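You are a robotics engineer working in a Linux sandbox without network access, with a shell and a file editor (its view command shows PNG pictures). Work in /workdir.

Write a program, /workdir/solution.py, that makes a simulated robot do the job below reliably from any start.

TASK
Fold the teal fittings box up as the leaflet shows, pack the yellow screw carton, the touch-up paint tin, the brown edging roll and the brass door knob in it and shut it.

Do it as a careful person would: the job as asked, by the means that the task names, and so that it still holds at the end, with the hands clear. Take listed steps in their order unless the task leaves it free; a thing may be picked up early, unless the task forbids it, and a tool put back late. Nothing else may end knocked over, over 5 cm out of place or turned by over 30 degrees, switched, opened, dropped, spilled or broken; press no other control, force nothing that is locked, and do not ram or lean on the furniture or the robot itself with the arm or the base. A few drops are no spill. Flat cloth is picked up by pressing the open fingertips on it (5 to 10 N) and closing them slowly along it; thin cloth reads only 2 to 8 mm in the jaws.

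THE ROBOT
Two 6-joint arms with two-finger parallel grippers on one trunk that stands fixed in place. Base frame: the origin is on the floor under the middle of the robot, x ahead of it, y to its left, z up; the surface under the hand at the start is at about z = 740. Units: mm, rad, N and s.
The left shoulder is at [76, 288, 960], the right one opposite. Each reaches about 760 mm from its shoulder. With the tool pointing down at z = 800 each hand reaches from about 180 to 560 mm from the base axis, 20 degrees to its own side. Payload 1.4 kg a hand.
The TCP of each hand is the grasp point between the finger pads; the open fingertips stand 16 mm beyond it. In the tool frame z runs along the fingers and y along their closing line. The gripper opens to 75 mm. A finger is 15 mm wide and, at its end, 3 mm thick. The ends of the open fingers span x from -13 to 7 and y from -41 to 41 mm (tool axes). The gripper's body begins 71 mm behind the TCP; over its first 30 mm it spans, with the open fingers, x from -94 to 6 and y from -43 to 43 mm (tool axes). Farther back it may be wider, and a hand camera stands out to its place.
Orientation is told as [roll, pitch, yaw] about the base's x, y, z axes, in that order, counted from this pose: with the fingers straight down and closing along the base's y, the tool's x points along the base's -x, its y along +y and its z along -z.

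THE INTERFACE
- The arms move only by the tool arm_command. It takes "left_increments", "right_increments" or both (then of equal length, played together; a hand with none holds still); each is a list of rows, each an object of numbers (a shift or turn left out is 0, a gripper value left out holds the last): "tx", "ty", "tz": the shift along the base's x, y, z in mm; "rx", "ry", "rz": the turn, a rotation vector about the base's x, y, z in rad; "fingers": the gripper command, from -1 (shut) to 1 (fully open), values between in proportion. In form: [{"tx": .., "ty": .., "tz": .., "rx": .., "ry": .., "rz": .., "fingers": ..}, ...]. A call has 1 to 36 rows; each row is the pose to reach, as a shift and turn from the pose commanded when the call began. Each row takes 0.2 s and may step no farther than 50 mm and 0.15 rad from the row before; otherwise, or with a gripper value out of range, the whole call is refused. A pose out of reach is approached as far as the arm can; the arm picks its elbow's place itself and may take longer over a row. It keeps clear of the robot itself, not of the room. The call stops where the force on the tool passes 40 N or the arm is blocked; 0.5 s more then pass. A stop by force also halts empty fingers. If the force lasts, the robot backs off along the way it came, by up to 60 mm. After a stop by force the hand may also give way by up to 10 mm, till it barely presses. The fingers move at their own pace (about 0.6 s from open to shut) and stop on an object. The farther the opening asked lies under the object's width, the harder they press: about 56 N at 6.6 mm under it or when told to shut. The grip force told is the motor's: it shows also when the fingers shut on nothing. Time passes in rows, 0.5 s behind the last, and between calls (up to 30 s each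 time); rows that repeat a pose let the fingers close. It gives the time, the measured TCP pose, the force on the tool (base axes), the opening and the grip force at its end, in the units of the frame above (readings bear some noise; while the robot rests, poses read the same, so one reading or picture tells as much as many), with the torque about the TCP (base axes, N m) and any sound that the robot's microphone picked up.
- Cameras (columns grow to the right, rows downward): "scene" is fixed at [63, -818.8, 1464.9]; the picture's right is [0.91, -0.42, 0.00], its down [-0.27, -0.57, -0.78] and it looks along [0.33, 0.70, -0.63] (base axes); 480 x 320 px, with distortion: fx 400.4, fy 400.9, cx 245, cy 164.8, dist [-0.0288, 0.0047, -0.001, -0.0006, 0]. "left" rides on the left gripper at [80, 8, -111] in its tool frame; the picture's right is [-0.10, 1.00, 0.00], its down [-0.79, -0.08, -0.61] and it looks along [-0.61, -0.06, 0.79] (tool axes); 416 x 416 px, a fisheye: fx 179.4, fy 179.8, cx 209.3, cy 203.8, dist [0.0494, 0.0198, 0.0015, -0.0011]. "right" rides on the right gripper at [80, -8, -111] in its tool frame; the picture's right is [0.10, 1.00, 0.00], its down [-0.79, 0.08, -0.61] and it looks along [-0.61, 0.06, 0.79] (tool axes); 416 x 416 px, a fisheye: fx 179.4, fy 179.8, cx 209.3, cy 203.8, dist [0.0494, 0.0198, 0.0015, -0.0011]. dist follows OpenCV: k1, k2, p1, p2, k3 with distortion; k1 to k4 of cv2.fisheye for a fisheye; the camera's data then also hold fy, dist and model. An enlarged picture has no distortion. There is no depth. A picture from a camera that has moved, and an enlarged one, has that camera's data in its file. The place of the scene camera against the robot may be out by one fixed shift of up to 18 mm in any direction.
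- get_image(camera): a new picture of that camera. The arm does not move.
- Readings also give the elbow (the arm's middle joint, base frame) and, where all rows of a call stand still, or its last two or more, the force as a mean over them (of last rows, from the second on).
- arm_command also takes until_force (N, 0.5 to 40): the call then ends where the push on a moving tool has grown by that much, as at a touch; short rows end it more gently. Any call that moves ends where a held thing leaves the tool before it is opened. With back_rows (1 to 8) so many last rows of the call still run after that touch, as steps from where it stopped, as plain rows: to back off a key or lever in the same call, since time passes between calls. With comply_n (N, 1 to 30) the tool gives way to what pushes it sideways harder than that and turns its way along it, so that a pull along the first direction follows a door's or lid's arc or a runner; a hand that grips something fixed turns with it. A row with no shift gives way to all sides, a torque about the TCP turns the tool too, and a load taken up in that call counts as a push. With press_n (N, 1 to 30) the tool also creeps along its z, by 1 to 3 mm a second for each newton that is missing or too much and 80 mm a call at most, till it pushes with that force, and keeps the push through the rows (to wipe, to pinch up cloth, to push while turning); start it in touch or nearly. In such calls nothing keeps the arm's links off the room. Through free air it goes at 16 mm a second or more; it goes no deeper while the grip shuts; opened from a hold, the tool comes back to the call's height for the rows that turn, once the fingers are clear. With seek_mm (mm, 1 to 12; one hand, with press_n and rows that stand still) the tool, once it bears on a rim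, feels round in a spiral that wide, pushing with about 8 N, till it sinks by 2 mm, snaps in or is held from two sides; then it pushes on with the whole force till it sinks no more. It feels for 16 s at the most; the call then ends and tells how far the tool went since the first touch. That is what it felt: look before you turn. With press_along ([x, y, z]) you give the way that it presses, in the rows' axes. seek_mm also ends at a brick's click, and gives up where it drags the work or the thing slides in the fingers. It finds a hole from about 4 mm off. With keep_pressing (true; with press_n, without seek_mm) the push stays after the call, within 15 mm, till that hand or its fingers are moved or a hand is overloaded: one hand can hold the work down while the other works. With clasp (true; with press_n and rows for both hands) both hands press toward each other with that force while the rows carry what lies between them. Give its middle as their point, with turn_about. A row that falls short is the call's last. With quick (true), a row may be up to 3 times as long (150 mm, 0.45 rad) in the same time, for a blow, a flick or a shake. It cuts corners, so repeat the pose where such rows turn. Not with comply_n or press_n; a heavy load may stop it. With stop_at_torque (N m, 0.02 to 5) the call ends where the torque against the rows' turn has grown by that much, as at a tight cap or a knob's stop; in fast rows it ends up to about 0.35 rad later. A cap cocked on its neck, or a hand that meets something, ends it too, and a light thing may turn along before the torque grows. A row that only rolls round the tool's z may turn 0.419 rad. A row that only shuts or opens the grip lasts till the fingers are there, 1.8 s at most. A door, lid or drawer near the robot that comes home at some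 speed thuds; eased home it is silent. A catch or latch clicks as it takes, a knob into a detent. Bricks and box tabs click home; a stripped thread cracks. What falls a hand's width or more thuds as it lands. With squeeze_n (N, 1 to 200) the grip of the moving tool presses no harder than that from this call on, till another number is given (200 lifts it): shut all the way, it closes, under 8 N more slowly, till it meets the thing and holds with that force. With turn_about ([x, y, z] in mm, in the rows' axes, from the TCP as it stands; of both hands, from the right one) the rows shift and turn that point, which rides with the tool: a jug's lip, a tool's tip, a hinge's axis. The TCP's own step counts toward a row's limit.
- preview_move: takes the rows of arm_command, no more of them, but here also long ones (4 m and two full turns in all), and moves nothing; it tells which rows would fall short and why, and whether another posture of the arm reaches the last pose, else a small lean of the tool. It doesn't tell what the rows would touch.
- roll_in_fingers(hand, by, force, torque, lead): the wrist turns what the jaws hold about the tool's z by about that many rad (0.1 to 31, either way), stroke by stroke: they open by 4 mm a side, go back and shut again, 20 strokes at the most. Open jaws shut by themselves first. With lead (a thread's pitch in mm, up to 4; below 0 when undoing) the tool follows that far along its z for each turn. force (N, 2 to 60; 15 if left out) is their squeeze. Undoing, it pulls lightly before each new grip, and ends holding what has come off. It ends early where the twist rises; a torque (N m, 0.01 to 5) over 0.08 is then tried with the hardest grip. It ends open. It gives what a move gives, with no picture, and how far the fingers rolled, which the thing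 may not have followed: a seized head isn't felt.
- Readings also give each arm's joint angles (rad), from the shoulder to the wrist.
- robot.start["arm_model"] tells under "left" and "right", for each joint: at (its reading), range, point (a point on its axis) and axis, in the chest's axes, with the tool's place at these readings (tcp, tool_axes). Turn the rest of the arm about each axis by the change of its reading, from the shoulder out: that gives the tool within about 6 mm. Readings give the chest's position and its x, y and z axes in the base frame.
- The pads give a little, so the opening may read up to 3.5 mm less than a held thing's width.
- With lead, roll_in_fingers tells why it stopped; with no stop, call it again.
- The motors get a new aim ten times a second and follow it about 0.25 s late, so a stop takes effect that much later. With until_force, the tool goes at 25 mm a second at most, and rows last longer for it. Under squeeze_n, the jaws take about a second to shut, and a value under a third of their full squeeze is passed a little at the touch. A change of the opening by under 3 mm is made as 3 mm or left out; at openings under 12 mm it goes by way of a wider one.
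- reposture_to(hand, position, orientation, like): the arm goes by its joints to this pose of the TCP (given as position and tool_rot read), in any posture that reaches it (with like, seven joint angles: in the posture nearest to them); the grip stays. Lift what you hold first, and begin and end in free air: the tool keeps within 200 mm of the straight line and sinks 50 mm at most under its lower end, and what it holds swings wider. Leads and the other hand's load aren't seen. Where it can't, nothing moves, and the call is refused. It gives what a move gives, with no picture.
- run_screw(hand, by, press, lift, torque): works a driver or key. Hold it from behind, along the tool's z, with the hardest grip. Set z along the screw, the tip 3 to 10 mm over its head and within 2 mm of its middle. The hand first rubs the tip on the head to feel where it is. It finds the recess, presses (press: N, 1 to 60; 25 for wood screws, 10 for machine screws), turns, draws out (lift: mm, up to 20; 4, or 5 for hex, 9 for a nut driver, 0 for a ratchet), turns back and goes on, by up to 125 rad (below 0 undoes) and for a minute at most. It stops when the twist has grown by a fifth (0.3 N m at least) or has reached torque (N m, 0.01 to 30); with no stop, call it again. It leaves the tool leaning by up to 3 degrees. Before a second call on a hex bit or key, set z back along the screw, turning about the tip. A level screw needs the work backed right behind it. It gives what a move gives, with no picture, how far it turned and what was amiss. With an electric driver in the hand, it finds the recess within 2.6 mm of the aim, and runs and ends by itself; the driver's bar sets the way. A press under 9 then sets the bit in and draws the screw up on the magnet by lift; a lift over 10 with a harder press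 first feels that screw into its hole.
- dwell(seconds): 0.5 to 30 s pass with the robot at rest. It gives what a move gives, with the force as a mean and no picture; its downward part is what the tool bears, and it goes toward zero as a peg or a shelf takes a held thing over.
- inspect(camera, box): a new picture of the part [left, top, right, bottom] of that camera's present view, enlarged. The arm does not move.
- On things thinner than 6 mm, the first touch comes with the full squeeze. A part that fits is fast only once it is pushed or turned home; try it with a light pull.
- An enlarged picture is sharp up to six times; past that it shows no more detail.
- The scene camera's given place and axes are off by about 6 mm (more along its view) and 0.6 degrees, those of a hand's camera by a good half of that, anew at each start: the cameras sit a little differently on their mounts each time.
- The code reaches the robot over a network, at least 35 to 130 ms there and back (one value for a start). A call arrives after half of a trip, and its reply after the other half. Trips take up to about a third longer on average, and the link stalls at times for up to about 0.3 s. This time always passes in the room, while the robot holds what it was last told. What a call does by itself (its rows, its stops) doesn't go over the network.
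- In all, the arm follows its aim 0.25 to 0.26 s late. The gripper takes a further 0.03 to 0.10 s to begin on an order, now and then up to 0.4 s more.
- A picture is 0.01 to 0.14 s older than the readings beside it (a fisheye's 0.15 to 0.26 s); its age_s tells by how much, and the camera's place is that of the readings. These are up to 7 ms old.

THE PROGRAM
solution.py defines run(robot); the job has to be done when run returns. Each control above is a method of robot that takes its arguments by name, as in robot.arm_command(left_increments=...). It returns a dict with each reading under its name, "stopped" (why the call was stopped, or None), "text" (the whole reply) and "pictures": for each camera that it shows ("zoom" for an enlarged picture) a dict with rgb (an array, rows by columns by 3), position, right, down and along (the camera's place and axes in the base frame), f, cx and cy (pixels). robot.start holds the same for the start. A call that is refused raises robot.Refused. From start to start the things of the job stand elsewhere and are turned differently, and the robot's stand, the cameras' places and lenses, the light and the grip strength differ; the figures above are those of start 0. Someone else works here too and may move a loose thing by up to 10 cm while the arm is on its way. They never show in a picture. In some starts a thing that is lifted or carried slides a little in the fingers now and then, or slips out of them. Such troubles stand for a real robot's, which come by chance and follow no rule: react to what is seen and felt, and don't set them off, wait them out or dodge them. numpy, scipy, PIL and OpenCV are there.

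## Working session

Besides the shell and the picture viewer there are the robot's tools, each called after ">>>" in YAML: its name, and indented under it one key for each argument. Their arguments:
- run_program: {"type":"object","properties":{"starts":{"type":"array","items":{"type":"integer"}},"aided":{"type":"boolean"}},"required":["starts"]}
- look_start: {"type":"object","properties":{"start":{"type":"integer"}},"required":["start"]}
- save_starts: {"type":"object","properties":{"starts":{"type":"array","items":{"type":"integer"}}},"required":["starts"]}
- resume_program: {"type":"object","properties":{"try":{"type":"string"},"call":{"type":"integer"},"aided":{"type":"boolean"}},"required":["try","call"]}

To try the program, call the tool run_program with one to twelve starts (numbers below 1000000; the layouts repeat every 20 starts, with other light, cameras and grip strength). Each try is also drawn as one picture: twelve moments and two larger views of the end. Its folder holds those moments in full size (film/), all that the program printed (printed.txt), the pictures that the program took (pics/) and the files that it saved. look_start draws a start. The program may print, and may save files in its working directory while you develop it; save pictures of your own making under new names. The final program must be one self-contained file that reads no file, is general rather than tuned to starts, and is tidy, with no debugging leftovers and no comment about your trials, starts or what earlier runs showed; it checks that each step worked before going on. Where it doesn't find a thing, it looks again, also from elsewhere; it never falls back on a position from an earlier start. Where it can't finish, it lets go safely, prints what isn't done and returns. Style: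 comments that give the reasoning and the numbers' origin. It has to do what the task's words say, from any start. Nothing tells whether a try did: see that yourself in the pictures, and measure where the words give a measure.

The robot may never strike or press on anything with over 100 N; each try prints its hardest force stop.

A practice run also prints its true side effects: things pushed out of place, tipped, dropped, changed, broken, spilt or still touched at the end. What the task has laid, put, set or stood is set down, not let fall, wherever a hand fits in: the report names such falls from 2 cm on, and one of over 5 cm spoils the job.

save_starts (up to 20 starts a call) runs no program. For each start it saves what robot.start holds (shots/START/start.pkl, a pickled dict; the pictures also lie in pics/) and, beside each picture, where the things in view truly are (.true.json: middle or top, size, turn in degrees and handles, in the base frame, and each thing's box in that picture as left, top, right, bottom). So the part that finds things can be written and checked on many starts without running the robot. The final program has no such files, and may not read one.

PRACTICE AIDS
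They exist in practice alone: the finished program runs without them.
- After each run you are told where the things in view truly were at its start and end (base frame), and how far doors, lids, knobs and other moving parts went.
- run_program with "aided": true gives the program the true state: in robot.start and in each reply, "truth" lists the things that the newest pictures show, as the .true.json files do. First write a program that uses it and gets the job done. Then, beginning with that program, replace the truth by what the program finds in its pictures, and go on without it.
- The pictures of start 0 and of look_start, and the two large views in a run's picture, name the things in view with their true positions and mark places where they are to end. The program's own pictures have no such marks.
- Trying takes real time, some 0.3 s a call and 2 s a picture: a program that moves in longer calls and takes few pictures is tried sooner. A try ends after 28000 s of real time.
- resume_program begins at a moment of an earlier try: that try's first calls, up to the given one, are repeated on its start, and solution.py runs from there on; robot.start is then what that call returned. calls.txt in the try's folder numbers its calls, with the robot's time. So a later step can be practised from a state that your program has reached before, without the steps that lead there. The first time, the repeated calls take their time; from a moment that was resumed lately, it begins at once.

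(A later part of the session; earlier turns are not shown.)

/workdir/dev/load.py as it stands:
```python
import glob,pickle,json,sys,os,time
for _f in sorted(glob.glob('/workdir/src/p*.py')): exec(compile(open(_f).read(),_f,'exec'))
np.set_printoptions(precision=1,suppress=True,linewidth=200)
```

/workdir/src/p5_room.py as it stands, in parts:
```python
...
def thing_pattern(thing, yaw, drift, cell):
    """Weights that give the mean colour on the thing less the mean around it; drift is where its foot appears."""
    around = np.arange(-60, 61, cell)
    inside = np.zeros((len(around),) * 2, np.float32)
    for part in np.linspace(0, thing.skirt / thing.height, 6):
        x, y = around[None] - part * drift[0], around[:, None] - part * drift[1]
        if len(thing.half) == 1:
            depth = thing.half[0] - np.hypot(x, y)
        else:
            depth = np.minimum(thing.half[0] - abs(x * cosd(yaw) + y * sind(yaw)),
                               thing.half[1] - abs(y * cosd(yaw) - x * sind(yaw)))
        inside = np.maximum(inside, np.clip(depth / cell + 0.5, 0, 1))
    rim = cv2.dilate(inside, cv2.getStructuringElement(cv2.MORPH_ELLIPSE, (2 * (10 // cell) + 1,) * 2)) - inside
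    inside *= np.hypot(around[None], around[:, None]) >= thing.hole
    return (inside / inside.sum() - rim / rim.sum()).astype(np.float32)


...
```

```bash
cd /workdir && cat dev/prim.py dev/model.py dev/e9.py
```

```text
def park(g,*hs):
    W={}
    for h in hs:
        p,R=g.aim(h); m=1 if h=='left' else -1
        W[h]=[Way([*p[:2],max(p[2],815)],R),Way([330,290*m,840],R0)]
    g.move(W,step=35,rstep=0.11)
def hold(g,h,p,R,N=16,F=ZERO):
    p0,Ra=g.aim(h)
    g.move({h:[Way([*p0[:2],max(p0[2],815)],Ra),Way([*p[:2],815],R,0)]},step=35,rstep=0.11)
    g.move({h:[Way(p+UP*12,R),Way(p,R),Way(p,R,None,F-UP*N)]},step=15)
def release(g,h,dz=70):
    p,R=g.tip(h); p0,Ra=g.aim(h)
    g.move({h:[Way(p,Ra),Way(p+UP*dz,Ra)]},step=20)
def drag(g,to,N=7):
    b=g.b; W={};pts={}
    for h,m in(('left',1),('right',-1)):
        pts[h]=(0,120*m,3); p=b.p(*pts[h]); W[h]=grip(h,p,A([0,1.,0]),12,-12*m)
    g.move({h:Way(b.p(*pts[h])+UP*60,W[h],0) for h in SY},step=35)
    g.move({h:[Way(b.p(*pts[h])+UP*10,W[h]),Way(b.p(*pts[h]),W[h]),Way(b.p(*pts[h]),W[h],None,-UP*N)] for h in SY},step=15)
    at={h:b.inv(g.tip(h)[0]) for h in SY}
    for k in range(10):
        P={h:g.tip(h)[0] for h in SY}; E={h:(to.p(*at[h])-P[h])*[1,1,0] for h in SY}; far=max(np.linalg.norm(e) for e in E.values())
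        if far<5: break
        if k==0: pull={h:2. for h in SY}
        else:
            for h in SY: pull[h]+=np.clip(0.15*((g.aim(h)[0]-P[h])@unit(E[h])),-2,2)
        g.move({h:Way(P[h]+E[h]*min(1,25/far),W[h],None,-UP*N+pull[h]*E[h]/max(np.linalg.norm(E[h]),8)) for h in SY},step=7)
        c=truebox(g.last); print(g.n,boxpose(g.last),[(c.inv(g.tip(h)[0])-at[h],round(pull[h],1),g.force(h)) for h in SY])
    g.move({h:[Way(g.tip(h)[0],W[h]),Way(g.tip(h)[0]+UP*60,W[h])] for h in SY},step=20)
    print(boxpose(g.last)); g.b=truebox(g.last)
def pinch_lift(g,h,hinge,e,L,rolls,tilt=0,N=19,sq=15):
    d1=75-L-7; f1=hinge-e*d1+UP*(3+4*np.sin(rad(tilt)))
    def at(roll,w,dz=0,F=ZERO,open=None):
        R=grip(h,hinge,e,tilt,roll); y=R[:,1]*np.sign(R[:,1]@e)
        return Way(f1+y*w/2+UP*dz,R,open,F)
    p0,Ra=g.aim(h)
    g.move({h:[Way([*p0[:2],max(p0[2],800)],Ra),at(-2.3,75,60,open=75),at(-2.3,75,12)]},step=30); g.settle(h,1.5)
    g.move({h:[at(-2.3,75),at(-2.3,75,0,-UP*N*0.7)]},step=6); sh(g,h,'down')
    g.move({h:at(-2.3,68,0,-UP*N,open=0)},hold=5,squeeze_n=sq); sh(g,h,'shut')
    for roll in rolls:
        w=g.width(h)
        g.move({h:at(roll,w-1,0,-UP*N)},rstep=0.06); sh(g,h,roll)
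    p,R=g.tip(h)
    g.move({h:[Way(p+UP*6,R,75),Way(p+UP*6,R,75),Way(p+UP*55,grip(h,hinge,e,tilt,0))]},squeeze_n=200); sh(g,h,'free')
    g.b=truebox(g.last)
def sweep(g,h,hinge,e,L,end,tilt=0,lean=35,wait=0,probe=()):
    r=L-12
    def at(t,rr=r):
        a=rad(t); n=e*np.sin(a)-UP*np.cos(a)
        return Way(hinge+UP*1.5+rr*(e*np.cos(a)+UP*np.sin(a))+4*n,grip(h,hinge,e,tilt,-np.interp(t,[60,150],[lean,10])),0)
    R=at(0).R; p0,Ra=g.aim(h); z=UP*(6+4*np.sin(rad(tilt)))
    g.move({h:[Way([*p0[:2],max(p0[2],800)],Ra),Way(hinge+e*(L+14)+UP*55,R,0),Way(hinge+e*(L+10)+z,R)]},step=25); g.settle(h,1.5)
    g.move({h:Way(hinge+e*(L-6)+z,R)},step=8); sh(g,h,'under')
    t=20
    for t1 in(*probe,end):
        g.move({h:[at(x) for x in np.linspace(t,t1,int(abs(t1-t)/10)+1)]},step=9); sh(g,h,t1); t=t1
    if wait: g.call('dwell',seconds=wait); sh(g,h,'held')
    g.move({h:[at(x) for x in np.linspace(end,60,7)]+[Way(at(60).p+UP*40+e*10,at(60).R)]},step=14); sh(g,h,'free')
def spring(t): return 0.62*(t-12)
def on_panel(h,hinge,e,r,t,tilt,w=None,side=0,F=ZERO):
    a=rad(t); n=UP*np.cos(a)-e*np.sin(a)
    return Way(hinge+UP*1.5+r*(e*np.cos(a)+UP*np.sin(a))+side*n,grip(h,hinge,e,tilt,t-90),w,F)
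def take_panel(g,h,hinge,e,L,t0,tilt):
    t=max(t0,50); a0,a=rad(t0),rad(t); corner=5*np.sin(rad(tilt))
    d=min(24,(L*np.sin(a0)-4.5)/np.sin(a)-corner); w=26
    along=e*np.cos(a)+UP*np.sin(a); n=UP*np.cos(a)-e*np.sin(a); R=grip(h,hinge,e,tilt,t-90)
    edge=hinge+UP*1.5+L*(e*np.cos(a0)+UP*np.sin(a0))
    p0,Ra=g.aim(h); up=Way([*p0[:2],max(p0[2],805)],Ra)
    if t0<40:
        c=edge-along*d+n*(w/2-3)
        g.move({h:[up,Way(c+e*14+UP*45,R,w),Way(c+e*14,R)]},step=25); g.settle(h,1.5); sh(g,h,'beside')
        g.move({h:Way(c,R)},step=7); sh(g,h,'under')
    else:
        g.move({h:[up,Way(edge+along*40,R,w),Way(edge+along*8,R)]},step=25); g.settle(h,1.5)
        g.move({h:Way(edge-along*d,R)},step=10); sh(g,h,'over')
    g.move({h:on_panel(h,hinge,e,L-d,t,tilt,0)},step=5,hold=3); sh(g,h,'gripped')
    return L-d,t
def turn_panel(g,h,hinge,e,r,t0,t1,tilt):
    g.move({h:[on_panel(h,hinge,e,r,t,tilt) for t in np.linspace(t0,t1,int(abs(t1-t0)/6)+2)[1:]]},rstep=0.11)
    n=g.tip(h)[1][:,1]; n=n*np.sign(n@on_panel(h,hinge,e,0,t1,0,side=1).p-n@hinge-n[2]*1.5)
    sh(g,h,f'{t1:.0f} tool {deg(np.arctan2(-n@e,n[2])):.0f}')
def let_go(g,h,w=24):
    p,R=g.aim(h); out=np.cross(R[:,1],np.cross(UP,R[:,1])); out/=np.linalg.norm(out)
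    g.move({h:[Way(p,R,w),Way(p,R,w),Way(p+out*55,R)]},step=15); sh(g,h,'free'); print(boxpose(g.last)); g.b=truebox(g.last)
def ang(g,key):
    for cam in(None,'scene','left','right'):
        if cam: look(g,cam)
        if key in angles(g.last): return angles(g.last)[key]
    print('unseen',key); return {'ls':89,'rs':89}.get(key,85)
def side(g,m,to=None):
    h='left' if m>0 else 'right'; key=h[0]+'s'
    fr=lambda b:(b.p(0,96.5*m,0),b.d(0,m,0))
    for k in range(8):
        a=ang(g,key)
        if a>=84: break
        if a<14: pinch_lift(g,h,*fr(g.b),48,(17,) if a<3 else (12,24),tilt=15,sq=13)
        elif a<35:
            r,t=take_panel(g,h,*fr(g.b),48,a,15); turn_panel(g,h,*fr(g.b),r,t,95,15); turn_panel(g,h,*fr(g.b),r,95,55,15); let_go(g,h)
        else:
            r,t=take_panel(g,h,*fr(g.b),48,a,40); turn_panel(g,h,*fr(g.b),r,t,70,40)
            if to:
                w=on_panel(h,*fr(to),r,70,40); g.move({h:w},step=10,rstep=0.05); g.settle(h); print(boxpose(g.last)); g.b=to
            turn_panel(g,h,*fr(g.b),r,70,146,40); g.call('dwell',seconds=10); sh(g,h,'held')
            turn_panel(g,h,*fr(g.b),r,146,88,40); let_go(g,h)
    park(g,h)

def thing(g,name):
    for cam in(None,'scene','left','right'):
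        if cam: look(g,cam)
        for t in g.last['truth']:
            if t['name'].endswith(name) and not t['name'].startswith('goal'): return t
def shift_item(g,h,name,to,e=(0,1,0),z=10,lift=8,dz=0,w=75,tilt=10,e2=None):
    t=thing(g,name); p=A([*t['centre'][:2],740+z]); R=grip(h,p,A(e,float),tilt); to=A([*to[:2],740+z+dz])
    R2=R if e2 is None else grip(h,to,A(e2,float),tilt)
    p0,Ra=g.aim(h)
    g.move({h:[Way([*p0[:2],max(p0[2],815)],Ra),Way(p+UP*70,R,75),Way(p+UP*35,R)]},step=35); g.settle(h,1.5)
    g.move({h:[Way(p,R)]},step=12); g.move({h:Way(p,R,0)},hold=5,squeeze_n=25); sh(g,h,name)
    g.move({h:[Way(p+UP*lift,R),Way(to+UP*lift,R2),Way(to+UP*min(lift,45),R2)]},step=20); g.settle(h,1.5)
    g.move({h:[Way(to,R2),Way(to,R2),Way(to,R2,w),Way(to,R2),Way(to,R2),Way(to+UP*70,R2)]},step=12,squeeze_n=200); sh(g,h,name)
def ear(g,su,m,end=146):
    h='left' if m>0 else 'right'; key=h[0]+('f' if su<0 else 'b')+'e'
    for k in range(3):
        a=ang(g,key); b=g.b
        if a>=80: break
        R=grip(h,b.o,b.d(0,1,0),20 if su>0 else 0); r=38
        def at(t,w,back=0):
            t=rad(t); c=np.hypot(13*np.sin(t),4*np.cos(t))+back
            u=73.2+r*np.cos(t)+c*np.sin(t); v=96.5-r*np.sin(t)+c*np.cos(t)+1.5
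            return Way(b.p(su*u,m*(v+w/2),29),R,w)
        p0,Ra=g.aim(h); s=at(a,56,12)
        g.move({h:[Way([*p0[:2],max(p0[2],815)],Ra),Way(s.p+UP*45,R,56),s]},step=25); sh(g,h,'beside')
        g.move({h:[at(t,56) for t in np.arange(a,136,12)]},step=9); sh(g,h,'round')
        w=3+48*np.tan(rad(180-end)); p=b.p(su*(73.2-36),m*(98-w/2),29)
        g.move({h:Way(p,R,w)},step=5,hold=2); sh(g,h,'pinched')
        g.call('dwell',seconds=10); sh(g,h,'held')
        g.move({h:[at(t,56) for t in(130,115,100,85,70)]+[Way(at(70,56).p+UP*45,R)]},step=12); sh(g,h,'free'); print(boxpose(g.last)); g.b=truebox(g.last); end+=4
def ears(g,m):
    h='left' if m>0 else 'right'; o=OTHER[h]; b=g.b; p=b.p(0,-50*m,3)
    hold(g,o,p,grip(o,p,b.d(0,m,0),15,12),N=10); print(boxpose(g.last)); g.b=truebox(g.last)
    ear(g,-1,m); ear(g,1,m); park(g,h); release(g,o); park(g,o); print(boxpose(g.last)); g.b=truebox(g.last)
HINGES={'fw':('base',-76.5,0,-1,0),'wt':('fw',-124.6,0,-1,0),'iw':('wt',-131.2,0,-1,0),'bw':('base',76.5,0,1,0),'lid':('bw',124.6,0,1,0),'lf':('lid',268,0,1,0)}
for _s,_m in(('l',1),('r',-1)):
    HINGES.update({_s+'s':('base',0,96.5*_m,0,_m),_s+'fe':(_s+'s',-73.2,0,-1,0),_s+'be':(_s+'s',73.2,0,1,0),_s+'lw':('lid',0,92*_m,0,_m)})
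def frame(b,part,ang):
    if part=='base': return b.B,b.o
    up,u,v,eu,ev=HINGES[part]; R,t=frame(b,up,ang); c=A([u,v,1.5]); Q=rv(A([ev,-eu,0.])*rad(ang.get(part,0)))
    return R@Q,t+R@(c-Q@c)
def face(b,part,ang,u,v,dirn,flip,w=None,back=0,F=ZERO):
    """fingertips at (u,v) of the flat blank, pointing at dirn deg in its plane"""
    R,t=frame(b,part,ang); z=A([np.cos(rad(dirn)),np.sin(rad(dirn)),0]); y=UP*flip
    return Way(t+R@(A([u,v,1.5])-back*z),R@np.c_[np.cross(y,z),y,z],w,F)
HULL=A([[x,y,z] for x in(-94,6) for y in(-62,62) for z in(-100,-130)]+[[100,0,-127],[80,0,-105],[80,0,-150],[0,0,0],[-44,0,-250]],float)
def ease(g,h,ways):
    o=9
    for w in ways:
        q=ik(h,w.p-w.R@TIP,w.R)
        if q is None: return -9
        q=q-g.off[h]; P=w.p+HULL@w.R.T
        o=min(o,(q-QLO).min(),(QHI-q).min(),(2.75-q[2])/2,np.maximum(P[:,0]-172,P[:,2]-895).min()/100)
    return o
def allang(g):
    a={}
    for cam in('left','right','scene'):
        look(g,cam); a.update({''.join(w[0] for w in t['name'][18:].split()) if t['name'][18:]!='lid' else 'lid':t['now'] for t in g.last['truth'] if 'now' in t})
    return a
def travel(g,h,to,z=830):
    """by the joints, with the fingertips at z or higher"""
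    p0,Ra=g.aim(h); a=Way([*p0[:2],max(p0[2],z)],Ra); b=Way([*to.p[:2],max(to.p[2],z)],to.R,to.w)
    qa,qb=[ik(h,w.p-w.R@TIP,w.R) for w in(a,b)]
    W=[a]; n=int(abs(qb-qa).max()/0.3)+1
    for k in range(1,n+1):
        W.append(Way(a.p+(b.p-a.p)*k/n,fk(h,qa+(qb-qa)*k/n)[1],to.w))
    return W+[to]
def ear(g,h,key,top=146,goal=80):
    m=1 if key[0]=='l' else -1; su=-1 if key[1]=='f' else 1; sk=key[0]+'s'
    for k in range(3):
        a=ang(g,key); b=g.b
        if a>=goal: break
        best=[]
        for flip in(1,-1):
          for tilt in(-20,-10,0,10,20):
            for t0,end in((a+i,top-j) for i in(0,15,30) for j in(0,4,8,16)):
                at=lambda t,w=None,back=0,flip=flip,tilt=tilt:face(b,key,{sk:87,key:t},su*(73.2+38),m*122,-90*m+tilt,flip,w,back)
                best.append((min(0.07,ease(g,h,[at(t0,back=50)]+[at(t) for t in np.linspace(t0,end,8)]))-0.0002*(abs(tilt)+t0-a+5*(top-end)),flip,tilt,t0,end,at))
        sc,flip,tilt,t0,end,at=max(best,key=lambda x:x[0]); print(key,round(sc,2),flip,tilt,t0,end)
        g.move({h:travel(g,h,Way(at(a,back=35).p,at(t0).R,44),815)},step=30,rstep=0.12); g.settle(h,1.5)
        g.move({h:Way(at(a).p,at(t0).R)},step=12)
        g.move({h:at(t0,0)},step=4,hold=4); sh(g,h,'gripped')
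        g.move({h:[at(t) for t in np.linspace(t0,end,int((end-t0)/6)+2)]},rstep=0.11); sh(g,h,'round')
        g.call('dwell',seconds=10); sh(g,h,'held')
        g.move({h:[at(t) for t in np.linspace(end,88,11)]+[at(88,20),at(88,20),at(88,None,45)]},rstep=0.11,step=15); sh(g,h,'free'); print(boxpose(g.last)); g.b=truebox(g.last); top+=4
def grip_side(g,h,m,u=0,t=85,tilt=15):
    sk='ls' if m>0 else 'rs'; b=g.b; a=ang(g,sk)
    opts=[lambda t,w=None,back=0,b=b,flip=flip:face(b,sk,{sk:t},u,m*122,-90*m+m*tilt,flip,w,back) for flip in(1,-1)]
    at=max(opts,key=lambda f:ease(g,h,[f(a),f(t)]))
    g.move({h:travel(g,h,at(a,40,38),815)},step=30,rstep=0.12); g.settle(h,1.5)
    g.move({h:[at(a),at(a,0),at(a),at(a),at(a),at(t)]},step=12); sh(g,h,'side held'); print(boxpose(g.last))
    return at
def free_side(g,h,at,t=85):
    g.move({h:[at(t),at(t,24),at(t),at(t,None,55)]},step=15)
def stow(g,h):
    g.move({h:travel(g,h,Way([330,SY[h]*0.97,840],R0))},step=35,rstep=0.12)
def ears(g,m):
    h='left' if m>0 else 'right'; o=OTHER[h]
    at=grip_side(g,o,-m); g.b=truebox(g.last)
    ear(g,h,h[0]+'fe'); ear(g,h,h[0]+'be'); stow(g,h); free_side(g,o,at); print(boxpose(g.last)); g.b=truebox(g.last)

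def move_tray(g,h,m,to,u=0,tilt=15):
    at=grip_side(g,h,m,u,85,tilt); b=g.b
    W=[at(85,b=Box(*(b.o+(to.o-b.o)*k)[:2],b.a+(to.a-b.a)*k)) for k in np.linspace(0,1,8)[1:]]
    g.move({h:W},step=14,rstep=0.06); g.settle(h)
    g.move({h:[at(85,24,b=to),at(85,b=to),at(85,None,55,b=to)]},step=15)
    if hasattr(type(g.r),'put'): g.r.put(to)
    look(g); print(boxpose(g.last))
def press(g,h,p,R,N):
    g.move({h:travel(g,h,Way(p+UP*60,R,0),815)+[Way(p+UP*12,R)]},step=30,rstep=0.12); g.settle(h,1.5)
    g.move({h:[Way(p,R),Way(p,R,None,-UP*N)]},step=8); sh(g,h,'press')
def snap(g,p,w=170):
    if hasattr(type(g.r),'put'): return
    g.scene=g.scene or g.call('get_image',camera='scene')['pictures']['scene']; zoom(g,p,w)
def lean(b,psi,tu,tv):
    """tool down, yawed by psi against the box, tips leaning by tu toward +u and tv toward +v (deg)"""
    return b.B@rv(A([rad(tv),-rad(tu),0]))@Rz(rad(psi))@R0
def front_lift(g,h,rolls,psi=-90,N=19,sq=13,v=0):
    b=g.b; e=b.d(-1,0,0); f1=b.p(-178.7+68,v,3.5)
    def at(roll,w,dz=0,F=ZERO,open=None):
        R=lean(b,psi,-roll,0); y=R[:,1]*np.sign(R[:,1]@e)
        return Way(f1+y*w/2+UP*dz,R,open,F)
    g.move({h:travel(g,h,at(-2.3,75,60,open=75),800)+[at(-2.3,75,12)]},step=30,rstep=0.12); g.settle(h,1.5)
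    g.move({h:[at(-2.3,75),at(-2.3,75,0,-UP*N*0.7)]},step=6)
    g.move({h:at(-2.3,68,0,-UP*N,open=0)},hold=5,squeeze_n=sq); sh(g,h,'shut')
    for roll in rolls:
        g.move({h:at(roll,g.width(h)-1,0,-UP*N)},rstep=0.06); sh(g,h,roll)
    p,R=g.tip(h)
    g.move({h:[Way(p+UP*6,R,75),Way(p+UP*6,R,75),Way(p+UP*55,at(0,75).R)]},squeeze_n=200); sh(g,h,'free'); g.b=truebox(g.last)
CURL=A([(16,8,28),(43,13,40),(79,15,45),(90,19,58),(90,21,90),(90,25,118),(90,45,118),(90,85,95)],float)
def roll_over(g,h,psi=-90,v=0,tv=0):
    b=g.b
    def at(tau,out=0):
        an=dict(zip(('fw','wt','iw'),[np.interp(tau,CURL.sum(1),c) for c in CURL.T])); R,t=frame(b,'iw',an)
        tu=np.interp(tau,[60,170],[20,0]); Rt=lean(b,psi,tu,tv); y=Rt[:,1]*np.sign(Rt[:,1]@b.d(1,0,0))
        edge=t+R@[-178.7,v,1.5]; n=R[:,2]
        tip=edge+16*(Rt[:,2] if tau<100 else R[:,0])-(4*y if tau<100 else 3.5*n)-out*b.d(1,0,0)
        tip[2]=max(tip[2],745.5)
        x=b.inv(tip)[0]+76.5; w=0 if tau<=150 else min(np.interp(tau,[150,175],[1,62]),x+np.interp(tau,[180,215,270],[22,1.5,0]))
        F=n*np.interp(tau,[16,170,270],[0.8,3.5,4.5])+b.d(1,0,0)*np.interp(tau,[190,215,270],[0,4,6])
        return Way(tip-y*w/2,Rt,w,F if not out else ZERO)
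    s=at(52,18)
    g.move({h:travel(g,h,Way(s.p+UP*40,s.R,0),800)+[s]},step=20,rstep=0.12); g.settle(h,1.5); sh(g,h,'beside')
    t0=52
    g.move({h:[at(t) for t in np.linspace(52,175,17)]},step=10); sh(g,h,175); R=at(175).R
    def straddle(xo,xi,z,Fu,Fz,w=None): return Way(b.p(-76.5+(xo+xi)/2,v,z),R,xi-xo if w is None else w,b.d(Fu,0,Fz))
    g.move({h:[straddle(*P) for P in((-22,36,48,0,-4),(-18,33,35,0,-4),(-12,29,25,0,-4),(-1.5,22,19,3,-4),(-1.5,15,18,4,-4),(-1.5,8,18,3,-3))]},step=5); sh(g,h,'in')
    g.move({h:straddle(-1.5,8,19,0,-2,0)},hold=4,squeeze_n=14); sh(g,h,'pinched')
def carry(g,h,at,to):
    b=g.b
    g.move({h:[at(85,b=Box(*(b.o+(to.o-b.o)*k)[:2],b.a+(to.a-b.a)*k)) for k in np.linspace(0,1,8)[1:]]},step=14,rstep=0.06); g.settle(h)
    if hasattr(type(g.r),'put'): g.r.put(to)
    look(g); print(boxpose(g.last))
def raise_front(g,to,v=-20):
    at=grip_side(g,'left',1,10); g.b=truebox(g.last); carry(g,'left',at,to); b=g.b; h='right'
    up=to.pitched(9,76.5); g.move({'left':at(85,b=up)},step=8,rstep=0.04); sh(g,'left','pitched'); look(g)
    print([(t['name'][18:],b.inv(A(t['centre']))) for t in g.last['truth'] if t['name'].endswith('inner wall')])
    fs=[lambda t,w=None,back=0,flip=flip:face(b,'iw',dict(fw=t,wt=t,iw=t),-158,v,0,flip,w,back) for flip in(1,-1)]
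    f=fs[0]; edge=b.pitched(9,76.5).p(-178.7,v,1.5); R=f(17).R; z=R[:,2]
    g.move({h:travel(g,h,Way(edge-25*z,R,44),815)},step=30,rstep=0.12); g.settle(h,1.5)
    g.move({h:[Way(edge+20*z,R),Way(edge+20*z,R,0)]},step=10,hold=3); sh(g,h,'gripped')
    g.move({h:f(17),'left':at(85,b=to)},step=6,rstep=0.04); sh(g,h,'level')
    g.move({h:[f(t) for t in np.linspace(17,37,8)]}); g.call('dwell',seconds=5); sh(g,h,'held')
    g.move({h:[f(t) for t in np.linspace(37,16,8)]+[f(16,24),f(16),f(16,None,45)]},step=15); sh(g,h,'free')
    g.move({'left':[at(85,24,b=to),at(85,b=to),at(85,None,55,b=to)]},step=15); look(g); print(boxpose(g.last))
def lid_panel(g,h,key,u,v,e,L,lt,ft,top=146):
    fr=lambda b:(b.p(u,v,0),b.d(*e))
    for k in range(7):
        a=ang(g,key)
        if a>=82: break
        if a<14: pinch_lift(g,h,*fr(g.b),L,(17,) if a<3 else (12,24),tilt=lt,sq=13)
        elif a<35:
            lt+=15; r,t=take_panel(g,h,*fr(g.b),L,a,lt); turn_panel(g,h,*fr(g.b),r,t,95,lt); turn_panel(g,h,*fr(g.b),r,95,55,lt); let_go(g,h)
        else:
            r,t=take_panel(g,h,*fr(g.b),L,a,ft)
            turn_panel(g,h,*fr(g.b),r,t,top,ft); g.call('dwell',seconds=10); sh(g,h,'held')
            turn_panel(g,h,*fr(g.b),r,top,88,ft); let_go(g,h)
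def away(g,h):
    m=1 if h=='left' else -1
    g.move({h:travel(g,h,Way([270,500*m,850],Rz(0.6*m)@R0))},step=35,rstep=0.12)
def raise_back(g,h,key,lidto=-20):
    m=1 if key=='llw' else -1; a=ang(g,key); b=g.b; best=[]
    for flip in(1,-1):
        for d in((0,10) if flip*m<0 else(0,10,20,30,40)):
            at=lambda t,w=None,back=0,flip=flip,d=d:face(b,key,{'bw':min(t,90),'lid':max(t-90,0),key:a},205,112*m,(-90-d)*m,flip,w,back)
            best.append((min(0.2,ease(g,h,[at(0,back=50)]+[at(t) for t in np.linspace(0,90+lidto,8)]))-0.001*abs(d-35),flip,d,at))
    sc,flip,d,at=max(best,key=lambda x:x[0]); print('back',[(round(float(x[0]),2),x[1],x[2]) for x in best if x[0]>0])
    g.move({h:travel(g,h,at(0,30,40),815)},step=30,rstep=0.12); g.settle(h,1.5)
    g.move({h:[at(0),at(0,0)]},step=12,hold=3); sh(g,h,'gripped')
    for t0,t1 in((0,45),(45,90+lidto)):
        g.move({h:[at(t) for t in np.linspace(t0,t1,10)]},step=15); sh(g,h,t1); print(boxpose(g.last))
    g.call('dwell',seconds=10); sh(g,h,'held')
    g.move({h:[at(t) for t in np.linspace(90+lidto,38,8)]+[at(38,24),at(38),at(38,None,45)]},step=15); sh(g,h,'free'); look(g); print(boxpose(g.last))
def pack(g,h,name,u,v,e2,wd,z=9):
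    t=thing(g,name); b=g.b; p=A([*t['centre'][:2],740+z]); to=b.p(u,v,z+3.5); foot=A([60,SY[h],0])
    if 'carton' in name: e=Rz(rad(t['yaw']))@[0,1.,0]
    else: e=np.cross(UP,unit((p-foot)*[1,1,0]))
    R=grip(h,p,e,20); R2=grip(h,to,b.d(*e2),20)
    g.move({h:travel(g,h,Way(p+UP*35,R,75),815)},step=35,rstep=0.12); g.settle(h,1.5)
    g.move({h:[Way(p,R)]},step=12); g.move({h:Way(p,R,0)},hold=5,squeeze_n=25); sh(g,h,name)
    g.move({h:travel(g,h,Way(to+UP*55,R2),815)},step=25,rstep=0.12); g.settle(h,1.5); sh(g,h,'over')
    g.move({h:[Way(to,R2),Way(to,R2)]},step=10); sh(g,h,'down')
    g.move({h:[Way(to,R2,wd+9),Way(to,R2),Way(to,R2),Way(to+UP*70,R2)]},step=12,squeeze_n=200)
    t=thing(g,name); print(name,g.b.inv(A(t['centre'])),boxpose(g.last))
def shut_lid(g,bw0,lid0,v=40):
    b=g.b; R=lean(b,0-90,35,0); R=max([lean(b,psi,35,0) for psi in(-90,90)],key=lambda R:ease(g,'right',[Way(b.p(-73,-50,52),R)]))
    y=R[:,1]*np.sign(R[:,1][2]); p=b.p(-73.2,-50,51.1)+y*5.5; h='right'
    g.move({h:travel(g,h,Way(p+UP*40,R,5),830)+[Way(p+UP*10,R)]},step=30,rstep=0.12); g.settle(h,1)
    g.move({h:[Way(p,R),Way(p,R,None,-UP*8)]},step=8); sh(g,h,'holder'); h='left'
    def at(th,out=0):
        bw=min(88,bw0+(th-bw0-lid0)*0.85); Rl,t=frame(b,'lid',dict(bw=bw,lid=th-bw))
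        rho=np.interp(th,[15,95,170],[35,5,8]); Rt=lean(b,-90,-rho,np.interp(th,[15,95],[-38,-15])); y=Rt[:,1]*np.sign(Rt[:,1]@b.d(1,0,0))
        if th<=90: tip=t+Rl@[269,v,0]+Rt[:,2]*20+y*4.5
        else: tip=t+Rl@[np.interp(th,[90,150],[248,215]),v,0]+y*3*abs(np.sin(rad(th)))
        return Way(tip+b.d(out,0,0),Rt,0)
    t0=bw0+lid0; s=at(t0,15)
    g.move({h:travel(g,h,s,830)},step=25,rstep=0.12); g.settle(h,1.5); sh(g,h,'behind')
    for t1 in(60,90,120,150,160,167,173):
        g.move({h:[at(t) for t in np.linspace(t0,t1,int((t1-t0)/6)+2)]},step=15); sh(g,h,t1); t0=t1
        if t1 in(150,167): print(boxpose(g.last)); snap(g,b.p(0,0,50),200)
    g.move({'right':[Way(p,R),Way(p-R[:,2]*50,R)]},step=15); stow(g,'right'); sh(g,h,'holder off')
    e=at(180); g.move({h:[e,Way(e.p,e.R,None,-UP*6)]},step=5); sh(g,h,'pressed'); snap(g,b.p(0,0,50),200)
    g.move({h:[e,Way(e.p+UP*12,e.R)]},step=5); look(g); sh(g,h,'eased')
    g.move({h:[Way(e.p+UP*70,e.R)]},step=10); look(g); sh(g,h,'free'); snap(g,b.p(0,0,50),200)
def run(robot):
    try:
        g=begin(robot,'037_start10',367); g.quiet='ls rs lfe rfe fw wt iw lbe rbe'.split(); b=g.b; h='left'
        Rt=lean(b,-90,-8,-15)
        def at(eps): Rl,t=frame(b,'lid',dict(bw=90,lid=90-eps)); return Way(t+Rl@[215,40,0],Rt,0)
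        R=g.aim('right')[1]; f=lambda u,z:Way(b.p(u,-50,z),R,0)
        g.move({'right':[Way(g.tip('right')[0],R),f(-95,60),f(-92,76)],h:at(21)},step=12); g.settle('right',1); g.settle(h,1); sh(g,h,21)
        g.move({'right':f(-59,76)},step=6); sh(g,'right','flap in'); snap(g,b.p(0,0,50),200)
        g.move({'right':f(-63,62),h:at(9)},step=3); sh(g,h,9); sh(g,'right')
        g.move({'right':[f(-90,70),f(-110,110)]},step=15); away(g,'right'); sh(g,h,'off')
        e=at(0); g.move({h:[e,Way(e.p,e.R,None,-UP*6)]},step=5); sh(g,h,'pressed')
        g.move({h:[e,Way(e.p+UP*12,e.R)]},step=5); look(g); sh(g,h,'eased')
        g.move({h:[Way(e.p+UP*90,e.R)]},step=10); look(g); sh(g,h,'free'); g.call('dwell',seconds=20); look(g,'left'); sh(g,h,'later')
    finally: save()
```

```bash
cd /workdir && cat dev/ctl1.py dev/rep.py dev/fake.py dev/last.py dev/mont.py; ls runs
```

```text
A=np.array; rad=np.radians; deg=np.degrees
FRIC=A([3.8,16,9.5,11.5,9.5,8])/1000
TIP=A([0,0,16.]);KP=A([80,80,80,20,10,10.]);UP=A([0,0,1.]);ZERO=np.zeros(3)
OTHER={'left':'right','right':'left'}
def tipjac(h,q):
    p,R,P,X=chain(h,q); p=p+R@TIP
    return A([np.cross(a,p-o) for o,a in zip(P,X)]).T/1000
def unit(v): return A(v,float)/np.linalg.norm(v)
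class Way:
    def __init__(s,p,R,w=None,F=ZERO): s.p,s.R,s.w,s.F=A(p,float),R,w,A(F,float)
class Ctl:
    def __init__(s,robot,off):
        s.r=robot; s.last=robot.start; s.off={h:A(o)/1000 for h,o in off.items()}
        s.cmd={};s.F={};s.des={};s.dir={};s.bias={};s.scene=None;s.w={};s.quiet=();s.n=0
        for h in SY: s.sync(h); s.w[h]=s.last[h+'_gripper_width']
        LOG.append(('start',{},dict(robot.start),None))
    def state(s): return pickle.dumps((s.cmd,s.F,s.des,s.dir,s.bias,s.w,s.off))
    def q(s,h): return ik(h,A(s.last[h+'_position']),rpy(s.last[h+'_tool_rot']))
    def sync(s,h):
        s.des[h]=s.q(h); s.cmd[h]=fk(h,s.des[h]); s.dir[h]=np.zeros(6); s.bias[h]=np.zeros(6); s.F[h]=np.zeros(3)
    def call(s,name,**kw):
        r=getattr(s.r,name)(**kw); s.n+=1
        if 'left_position' in r: s.last=r
        LOG.append((name,kw,r,s.state()))
        return r
    def width(s,h): return s.last[h+'_gripper_width']
    def tip(s,h,q=None):
        p,R=fk(h,(s.q(h) if q is None else q)+s.off[h]); return p+R@TIP,R
    def aim(s,h): return s.tip(h,s.des[h])
    def home(s,h,p,r=(0,0,0)):
        s.call('reposture_to',hand=h,position=list(p),orientation=list(r)); s.sync(h); s.cmd[h]=(A(p,float),rpy(r))
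    def move(s,W,step=25,rstep=0.1,hold=0,**kw):
        hs=list(W); W={h:[w] if isinstance(w,Way) else w for h,w in W.items()}
        rows={h:[] for h in hs}; prev={h:s.aim(h) for h in hs}
        for i in range(max(len(w) for w in W.values())):
            T={h:W[h][min(i,len(W[h])-1)] for h in hs}
            n=max(1,*[int(np.ceil(x-1e-6)) for h,t in T.items() for x in(np.linalg.norm(t.F-s.F[h])/4,np.linalg.norm(t.p-prev[h][0])/step,np.linalg.norm(logR(t.R@prev[h][1].T))/rstep)])
            for h,t in T.items():
                w=logR(t.R@prev[h][1].T)
                for k in range(1,n+1):
                    Rk=rv(w*k/n)@prev[h][1]; pk=prev[h][0]+(t.p-prev[h][0])*k/n
                    q=ik(h,pk-Rk@TIP,Rk)
                    if q is None or min((q-s.off[h]-QLO).min(),(QHI-q+s.off[h]).min())<0.02: raise Exception(f'reach {h} {pk} {q}')
                    q=q-s.off[h]
                    s.dir[h]=np.clip(s.dir[h]+(q-s.des[h])/0.0015,-1,1); s.des[h]=q
                    Fk=s.F[h]+(t.F-s.F[h])*k/n
                    f=None if t.w is None else (s.w[h]+(t.w-s.w[h])*k/n if t.w>0 else 0)/37.5-1
                    rows[h].append((*fk(h,q+FRIC*s.dir[h]+s.bias[h]+tipjac(h,q).T@Fk/KP),f))
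                prev[h]=(t.p,t.R); s.F[h]=t.F
                if t.w is not None: s.w[h]=t.w
        for h in hs: rows[h]+=[rows[h][-1]]*hold
        return s.send(rows,**kw)
    def send(s,rows,**kw):
        hs=list(rows); a=0
        while a<len(rows[hs[0]]):
            args={}
            for h in hs:
                L=[]
                for p,R,f in rows[h][a:a+36]:
                    row=dict(zip(('tx','ty','tz','rx','ry','rz'),map(float,[*(p-s.cmd[h][0]),*logR(R@s.cmd[h][1].T)])))
                    if f is not None: row['fingers']=float(np.clip(f,-1,1))
                    L.append(row)
                args[h+'_increments']=L; s.cmd[h]=(p,R)
            r=s.call('arm_command',**args,**kw)
            odd=[l for l in r['text'].split('\n') if l and not l.startswith(('stops so far','t:','left_','right_','chest','left joints','right joints'))]
            if odd: print('   !!',s.n,[o[:170] for o in odd])
            if r['stopped'] and 'left the tool' in r['text']:
                for h in hs: s.cmd[h]=fk(h,s.q(h))
                a+=max(1,int(r['text'].split('stopped in row ')[1].split()[0])-1); continue
            if r['stopped'] or 'out of reach' in r['text']: raise Exception('stopped')
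            a+=36
        return r
    def settle(s,h,tol=1.0,n=3):
        for _ in range(n):
            e=s.des[h]-s.q(h)
            if np.linalg.norm(s.tip(h)[0]-s.aim(h)[0])<tol: break
            qc=ik(h,*s.cmd[h]); want=np.where(abs(e)>0.001,np.sign(e),s.dir[h])
            qc=qc+np.where(abs(e)>0.001,e,0)+FRIC*(want-s.dir[h])*0.85
            s.dir[h]=want; s.bias[h]=np.clip(qc-s.des[h]-FRIC*want,-0.02,0.02)
            s.send({h:[(*fk(h,qc),None)]})
    def force(s,h,known=1):
        q=s.q(h); e=ik(h,*s.cmd[h])-q-known*FRIC*s.dir[h]; J=tipjac(h,q); w=1/(FRIC*KP+0.03)
        return np.linalg.lstsq(J.T*w[:,None],KP*e*w,rcond=None)[0]
class Box:
    def __init__(s,x,y,a): s.o=A([x,y,740.]); s.a=a; s.B=Rz(a)
    def pitched(s,t,u):
        c=Box(*s.o[:2],s.a); c.B=s.B@Ry(rad(t)); c.o=s.p(u,0,1)-c.B@[u,0,0]; return c
    def d(s,u,v,z): return s.B@A([u,v,z],float)
    def p(s,u,v,z): return s.o+s.B@A([u,v,z],float)
    def inv(s,p): return s.B.T@(p-s.o)
def truebox(r):
    c,y,t=boxpose(r); return Box(c[0],c[1],np.radians(y+90))
OFF10={'left':[-22,1,5,18,-29,-42],'right':[-14,-4,19,-8,-17,75]}
def sh(g,h,tag=''):
    b=g.b
    i=lambda x:','.join('%.0f'%v for v in x)
    print(g.n,tag,h[0],i(b.inv(g.aim(h)[0])),'e',i(b.B.T@(g.tip(h)[0]-g.aim(h)[0])),'F',i(b.B.T@g.force(h)),'w%.0f'%g.width(h),' '.join(f'{k}{v}' for k,v in angles(g.last).items() if abs(v)>1 and k not in g.quiet))
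def grip(h,p,e,tilt=0,roll=0):
    """fingers down, closing along e; tilt (deg) about the closing line, away from the arm's foot; roll: tips toward +e"""
    t=np.cross(UP,e); t*=np.sign(t@(p-[60,SY[h],0]))
    x=-t; R=np.c_[x,np.cross(-UP,x),-UP]
    return rv(np.cross(e,UP)*rad(roll))@rv(np.cross(t,UP)*rad(tilt))@R
def look(g,cam='scene'):
    g.call('get_image',camera=cam); g.b=truebox(g.last); return g.b
def resume(robot,run,call):
    g=Ctl(robot,OFF10); L=pickle.load(open(f'/workdir/runs/{run}/log.pkl','rb'))
    g.cmd,g.F,g.des,g.dir,g.bias,g.w,g.off=pickle.loads(L[call-pickle.load(open(f'/workdir/runs/{run}/n0.pkl','rb'))][3]); g.n=call
    return g
def begin(robot,run=None,call=0):
    g=resume(robot,run,call) if run else Ctl(robot,OFF10)
    pickle.dump(call,open('n0.pkl','wb')); g.b=truebox(robot.start) if not run else look(g)
    return g
exec(open('/workdir/dev/load.py').read())
def views_of(run):
    st,LOG=pickle.load(open(f'/workdir/runs/{run}/log.pkl','rb')); out=[]; T={}; last=st
    for t in st.get('truth',[]): T[t['name']]=t
    for e in LOG:
        r=e['r']
        if 'left_position' in r: last=r
        for t in r.get('truth',[]): T[t['name']]=t
        for cam,p in r.get('pictures',{}).items():
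            a=None
            if cam in('left','right'):
                a=Arm(1 if cam=='left' else -1); a.read(last); a.sense=e['sense'][a.side]
            v=View(p,white_balance(st['pictures'][cam.replace('zoom','scene')]),a); v.truth=dict(T); v.n=e['n']; out.append(v)
    return st,out
def trueplace(T):
    b=T['teal fittings box']; return np.array([*b['centre'][:2],(b['yaw']+270)%360-180])
def draw(v,shape,scale=2):
    im=cv2.resize(np.clip(v.rgb[...,::-1]*1.2,0,255).astype(np.uint8),None,fx=scale,fy=scale,interpolation=cv2.INTER_CUBIC)
    P,ac,px,line,ow=v.expect_edges(shape)
    for p,l in zip(v.project(P),line):
        if abs(p).max()<3000: cv2.circle(im,tuple(int(x) for x in (p+.5)*scale),1,(255,0,255) if l else (0,0,255),-1)
    return im
def sheet(ims,cols,f='/workdir/dev/a.png'):
    h,w=max(i.shape[0] for i in ims),max(i.shape[1] for i in ims)
    ims=[np.pad(i,((0,h-i.shape[0]),(0,w-i.shape[1]),(0,0))) for i in ims]
    while len(ims)%cols: ims.append(ims[0]*0)
    cv2.imwrite(f,np.vstack([np.hstack(ims[i:i+cols]) for i in range(0,len(ims),cols)]))
def calibrate(V,verbose=False):
    arms={s:Arm(s) for s in(1,-1)}; E=Eyes(arms)
    first=V[:2]; E.aim(first); E.expect_place(E.search(first,np.arange(-180,180,6)),35)
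    if verbose: print('search',E.box.place)
    for i,v in enumerate(V):
        E.admit([v]); pre=v.pose.copy(); t0=time.time()
        E.fit([v],(50,30,18,10,5,3))
        if verbose: print(i,v.side,E.box.place,v.outline_tally(E.box),(v.pose[:3,3]-pre[:3,3]),'left',E.state[ERRORS[v.side]][-6:]*1000 if v.side else '',round(time.time()-t0,2))
    for s in arms: E.fit_mount([v for v in V if v.side==s])
    return E
def again(E,V,pin=None):
    N=Eyes(E.arms)
    N.state[:3]=E.state[:3]
    for s in(1,-1): i=ERRORS[s].start; N.state[i:i+6]=E.state[i:i+6]
    if pin is not None: N.expect_place(pin,0.4)
    for s in(1,-1): N.fit_mount([v for v in V if v.side==s])
    N.L=[];N.jump=[]
    for v in V:
        N.admit([v]); N.fit([v],(12,6,3))
        if v.side:
            l=N.state[ERRORS[v.side]][-6:]; N.L.append(l*1000)
            q=v.joints+v.terms@N.state[ERRORS[v.side]]
            N.jump.append(chain(v.side,q)[0][:3,3]-chain(v.side,q-l)[0][:3,3])
    return N
RUNS=[os.path.basename(f) for f in sorted(glob.glob('/workdir/runs/039_*'))]
"""ideal robot for dry runs"""
class Fake:
    class Refused(Exception): pass
    def __init__(s,st):
        s.start=st; s.s=dict(st,text='',stopped=None); s.n=0; s.notes=[]
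        s.c={k:make_pose(Rotation.from_euler('xyz',st[h+'_tool_rot']).as_matrix(),st[h+'_position'])@DOWN for k,h in SIDE_NAME.items()}
        s.watch=None
    def rep(s):
        s.n+=1
        for k,h in SIDE_NAME.items():
            T=s.c[k]@DOWN; s.s[h+'_position']=list(T[:3,3]); s.s[h+'_tool_rot']=list(Rotation.from_matrix(T[:3,:3]).as_euler('xyz'))
        return dict(s.s)
    def reposture_to(s,hand,position,orientation,**k):
        s.c[1 if hand=='left' else -1]=make_pose(Rotation.from_euler('xyz',orientation).as_matrix(),position)@DOWN; return s.rep()
    def arm_command(s,**kw):
        tr={k:[s.c[k]] for k in SIDE_NAME}; gaps={k:[s.s[h+'_gripper_width']] for k,h in SIDE_NAME.items()}
        for k,h in SIDE_NAME.items():
            rows=kw.get(h+'_increments')
            if not rows: continue
            assert len(rows)<=36; T0=s.c[k]
            for r in rows:
                T=make_pose(Rotation.from_rotvec([r['r'+x] for x in 'xyz']).as_matrix()@T0[:3,:3],T0[:3,3]+[r['t'+x] for x in 'xyz'])
                d,w=difference(tr[k][-1],T); assert norm(d)<=50 and norm(w)<=0.15
                tr[k].append(T)
                if 'fingers' in r: s.s[h+'_gripper_width']=(r['fingers']+1)*37.5
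                gaps[k].append(s.s[h+'_gripper_width'])
            s.c[k]=T
        n=max(map(len,tr.values())); s.s['t']+=0.2*n+0.3
        if s.watch: s.watch({k:np.array(v+v[-1:]*(n-len(v)))@TIP for k,v in tr.items()},{k:v+v[-1:]*(n-len(v)) for k,v in gaps.items()})
        return s.rep()
    def inspect(s,**k): r=s.rep(); r['pictures']={'zoom':s.start['pictures']['scene']}; return r
    def __getattr__(s,n): return lambda **k: s.rep()
import sys,glob,cv2
run=sorted(glob.glob('runs/*'))[-1] if len(sys.argv)<2 or sys.argv[1]=='-' else sys.argv[1]
i=cv2.imread(run+'/film.png'); cv2.imwrite('dev/a.png',i[400:] if len(sys.argv)<3 else i[600:,:640])
import sys,glob,cv2,numpy as np
run=sorted(glob.glob('runs/*'))[-1] if sys.argv[1]=='-' else sys.argv[1]
pat=sys.argv[2] if len(sys.argv)>2 else 'zoom'
fs=[f for f in sorted(glob.glob(run+'/pics/*.png')) if any(p in f for p in pat.split(',')) and '/000_' not in f]
sl=eval('slice('+sys.argv[3]+')') if len(sys.argv)>3 else slice(None)
fs=fs[sl]
cols=int(sys.argv[4]) if len(sys.argv)>4 else min(3,len(fs))
ims=[]
for f in fs:
    im=cv2.imread(f)
    if im.shape[0]!=320 and any('zoom' in x and cv2.imread(x).shape[0]==320 for x in fs): im=np.hstack([cv2.resize(im,(320,320)),np.zeros((320,160,3),np.uint8)])
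    cv2.putText(im,f.split('/')[-1][:-4],(4,16),0,0.5,(0,255,255),1);ims.append(im)
while len(ims)%cols: ims.append(ims[0]*0)
cv2.imwrite('dev/a.png',np.vstack([np.hstack(ims[i:i+cols]) for i in range(0,len(ims),cols)]))
002_start1
003_start2
004_start5
005_start5
006_start10
006_start6
007_start10
008_start10
009_start10
010_start10
011_start10
012_start10
013_start10
014_start10
015_start10
016_start10
017_start10
018_start10
019_start10
020_start10
021_start10
022_start10
023_start10
024_start10
025_start10
026_start10
027_start10
028_start10
029_start10
030_start10
031_start10
032_start10
033_start10
034_start10
035_start10
036_start10
037_start10
038_start10
039_start0
039_start12
039_start14
039_start15
039_start16
039_start17
039_start2
039_start3
039_start7
039_start8
```

```bash
cd /workdir && sed -i 's|(2 \* (10 // cell) + 1,) \* 2|(2 * int(10 / cell) + 1,) * 2|' src/p5_room.py && time python3 dev/v1.py
```

```text
0 [-0.21, 175.6] rton [   1.2 -606.6] 0.32 [ -83.8 -691.6] 0.0 -80 |  tin [0.2 0.1] 0.73 [-1.8 -2.9] 0.86  | roll [-205.8 -419.7] 0.08 [-290.8 -504.7] 0.0  | knob [  57.8 -205.6] 0.0 [  46.8 -225.6] 0.0  |
12 [-0.53, 328.96] rton [   7.7 -546.2] 0.01 [  31.7 -552.2] 0.0 -22 |  tin [-185.2 -452.7] 0.35 [-170.2 -445.7] 0.0  | roll [ 134.7 -217.4] 0.04 [ 140.7 -193.4] 0.06  | knob [-284.1  366.2] 0.0 [-369.1  281.2] 0.0  |
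14 [-0.72, 412.96] rton [  24.5 -476.2] 0.31 [  32.5 -473.2] 0.3 -28 |  tin [-8.6 -1.5] 0.6 [-2.6 -1.5] 0.93  | roll [-1.8  2.9] 0.13 [-9.8  1.9] 0.38  | knob [-20.4  42.9] 0.02 [-13.4  62.9] 0.0  |
15 [-0.3, 190.0] rton [  49.1 -751.2] 0.01 [ -35.9 -836.2] 0.0 -37 |  tin [-328.5 -192.7] 0.42 [-352.5 -197.7] 0.0  | roll [ 64.3 -66.4] 0.08 [ 40.3 -62.4] 0.02  | knob [-264.5  613. ] 0.0 [-349.5  528. ] 0.0  |
16 [-0.58, 328.56] rton [  61.6 -467. ] 0.36 [  65.6 -453. ] 0.34 75 |  tin [  59.5 -517.1] 0.44 [  46.5 -496.1] 0.0  | roll [ 228.9 -125.1] 0.11 [ 143.9 -210.1] 0.0  | knob [-17.1  38. ] 0.01 [-11.1  14. ] 0.14  |
17 [-0.14, 149.28] rton [  27.  -836.8] 0.01 [  42.  -852.8] 0.0 21 |  tin [ 239.  -778.2] 0.34 [ 216.  -787.2] 0.15  | roll [-296.4  698.7] 0.14 [-381.4  613.7] 0.0  | knob [-119.2 -386.1] 0.0 [-204.2 -471.1] 0.0  |
2 [-0.15, 158.2] rton [-153.1 -547.4] 0.02 [-238.1 -632.4] 0.0 45 |  tin [ 320.2 -654.5] 0.29 [ 321.2 -659.5] 0.0  | roll [  84.6 -354.9] 0.09 [  -0.4 -439.9] 0.0  | knob [-230.  -319.4] 0.01 [-315.  -404.4] 0.0  |
3 [-0.36, 211.52] rton [ -41.6 -488.2] 0.01 [ -17.6 -485.2] 0.0 -11 |  tin [ 166.7 -626.9] 0.32 [ 144.7 -637.9] 0.08  | roll [ -52.1 -180.9] 0.06 [ -72.1 -173.9] 0.11  | knob [ 186.4 -176.5] 0.0 [ 190.4 -159.5] 0.0  |
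7 [-0.15, 161.8] rton [ -95.2 -498.2] 0.32 [-180.2 -583.2] 0.0 49 |  tin [  94.9 -683.8] 0.27 [   9.9 -768.8] -0.0  | roll [-141.4 -252.8] 0.08 [-226.4 -337.8] 0.0  | knob [ -20.5 -350.4] 0.01 [-105.5 -435.4] 0.0  |
8 [-1.19, 418.92] rton [-347.4 -118.8] 0.0 [-432.4 -203.8] 0.0 54 |  tin [ 214.9 -557. ] 0.31 [ 221.9 -537. ] 0.52  | roll [224.6 115.7] 0.02 [229.6 134.7] 0.1  | knob [-105.2  253.9] 0.0 [-190.2  168.9] 0.0  |
real	0m31.128s
user	0m39.814s
sys	0m2.125s
```

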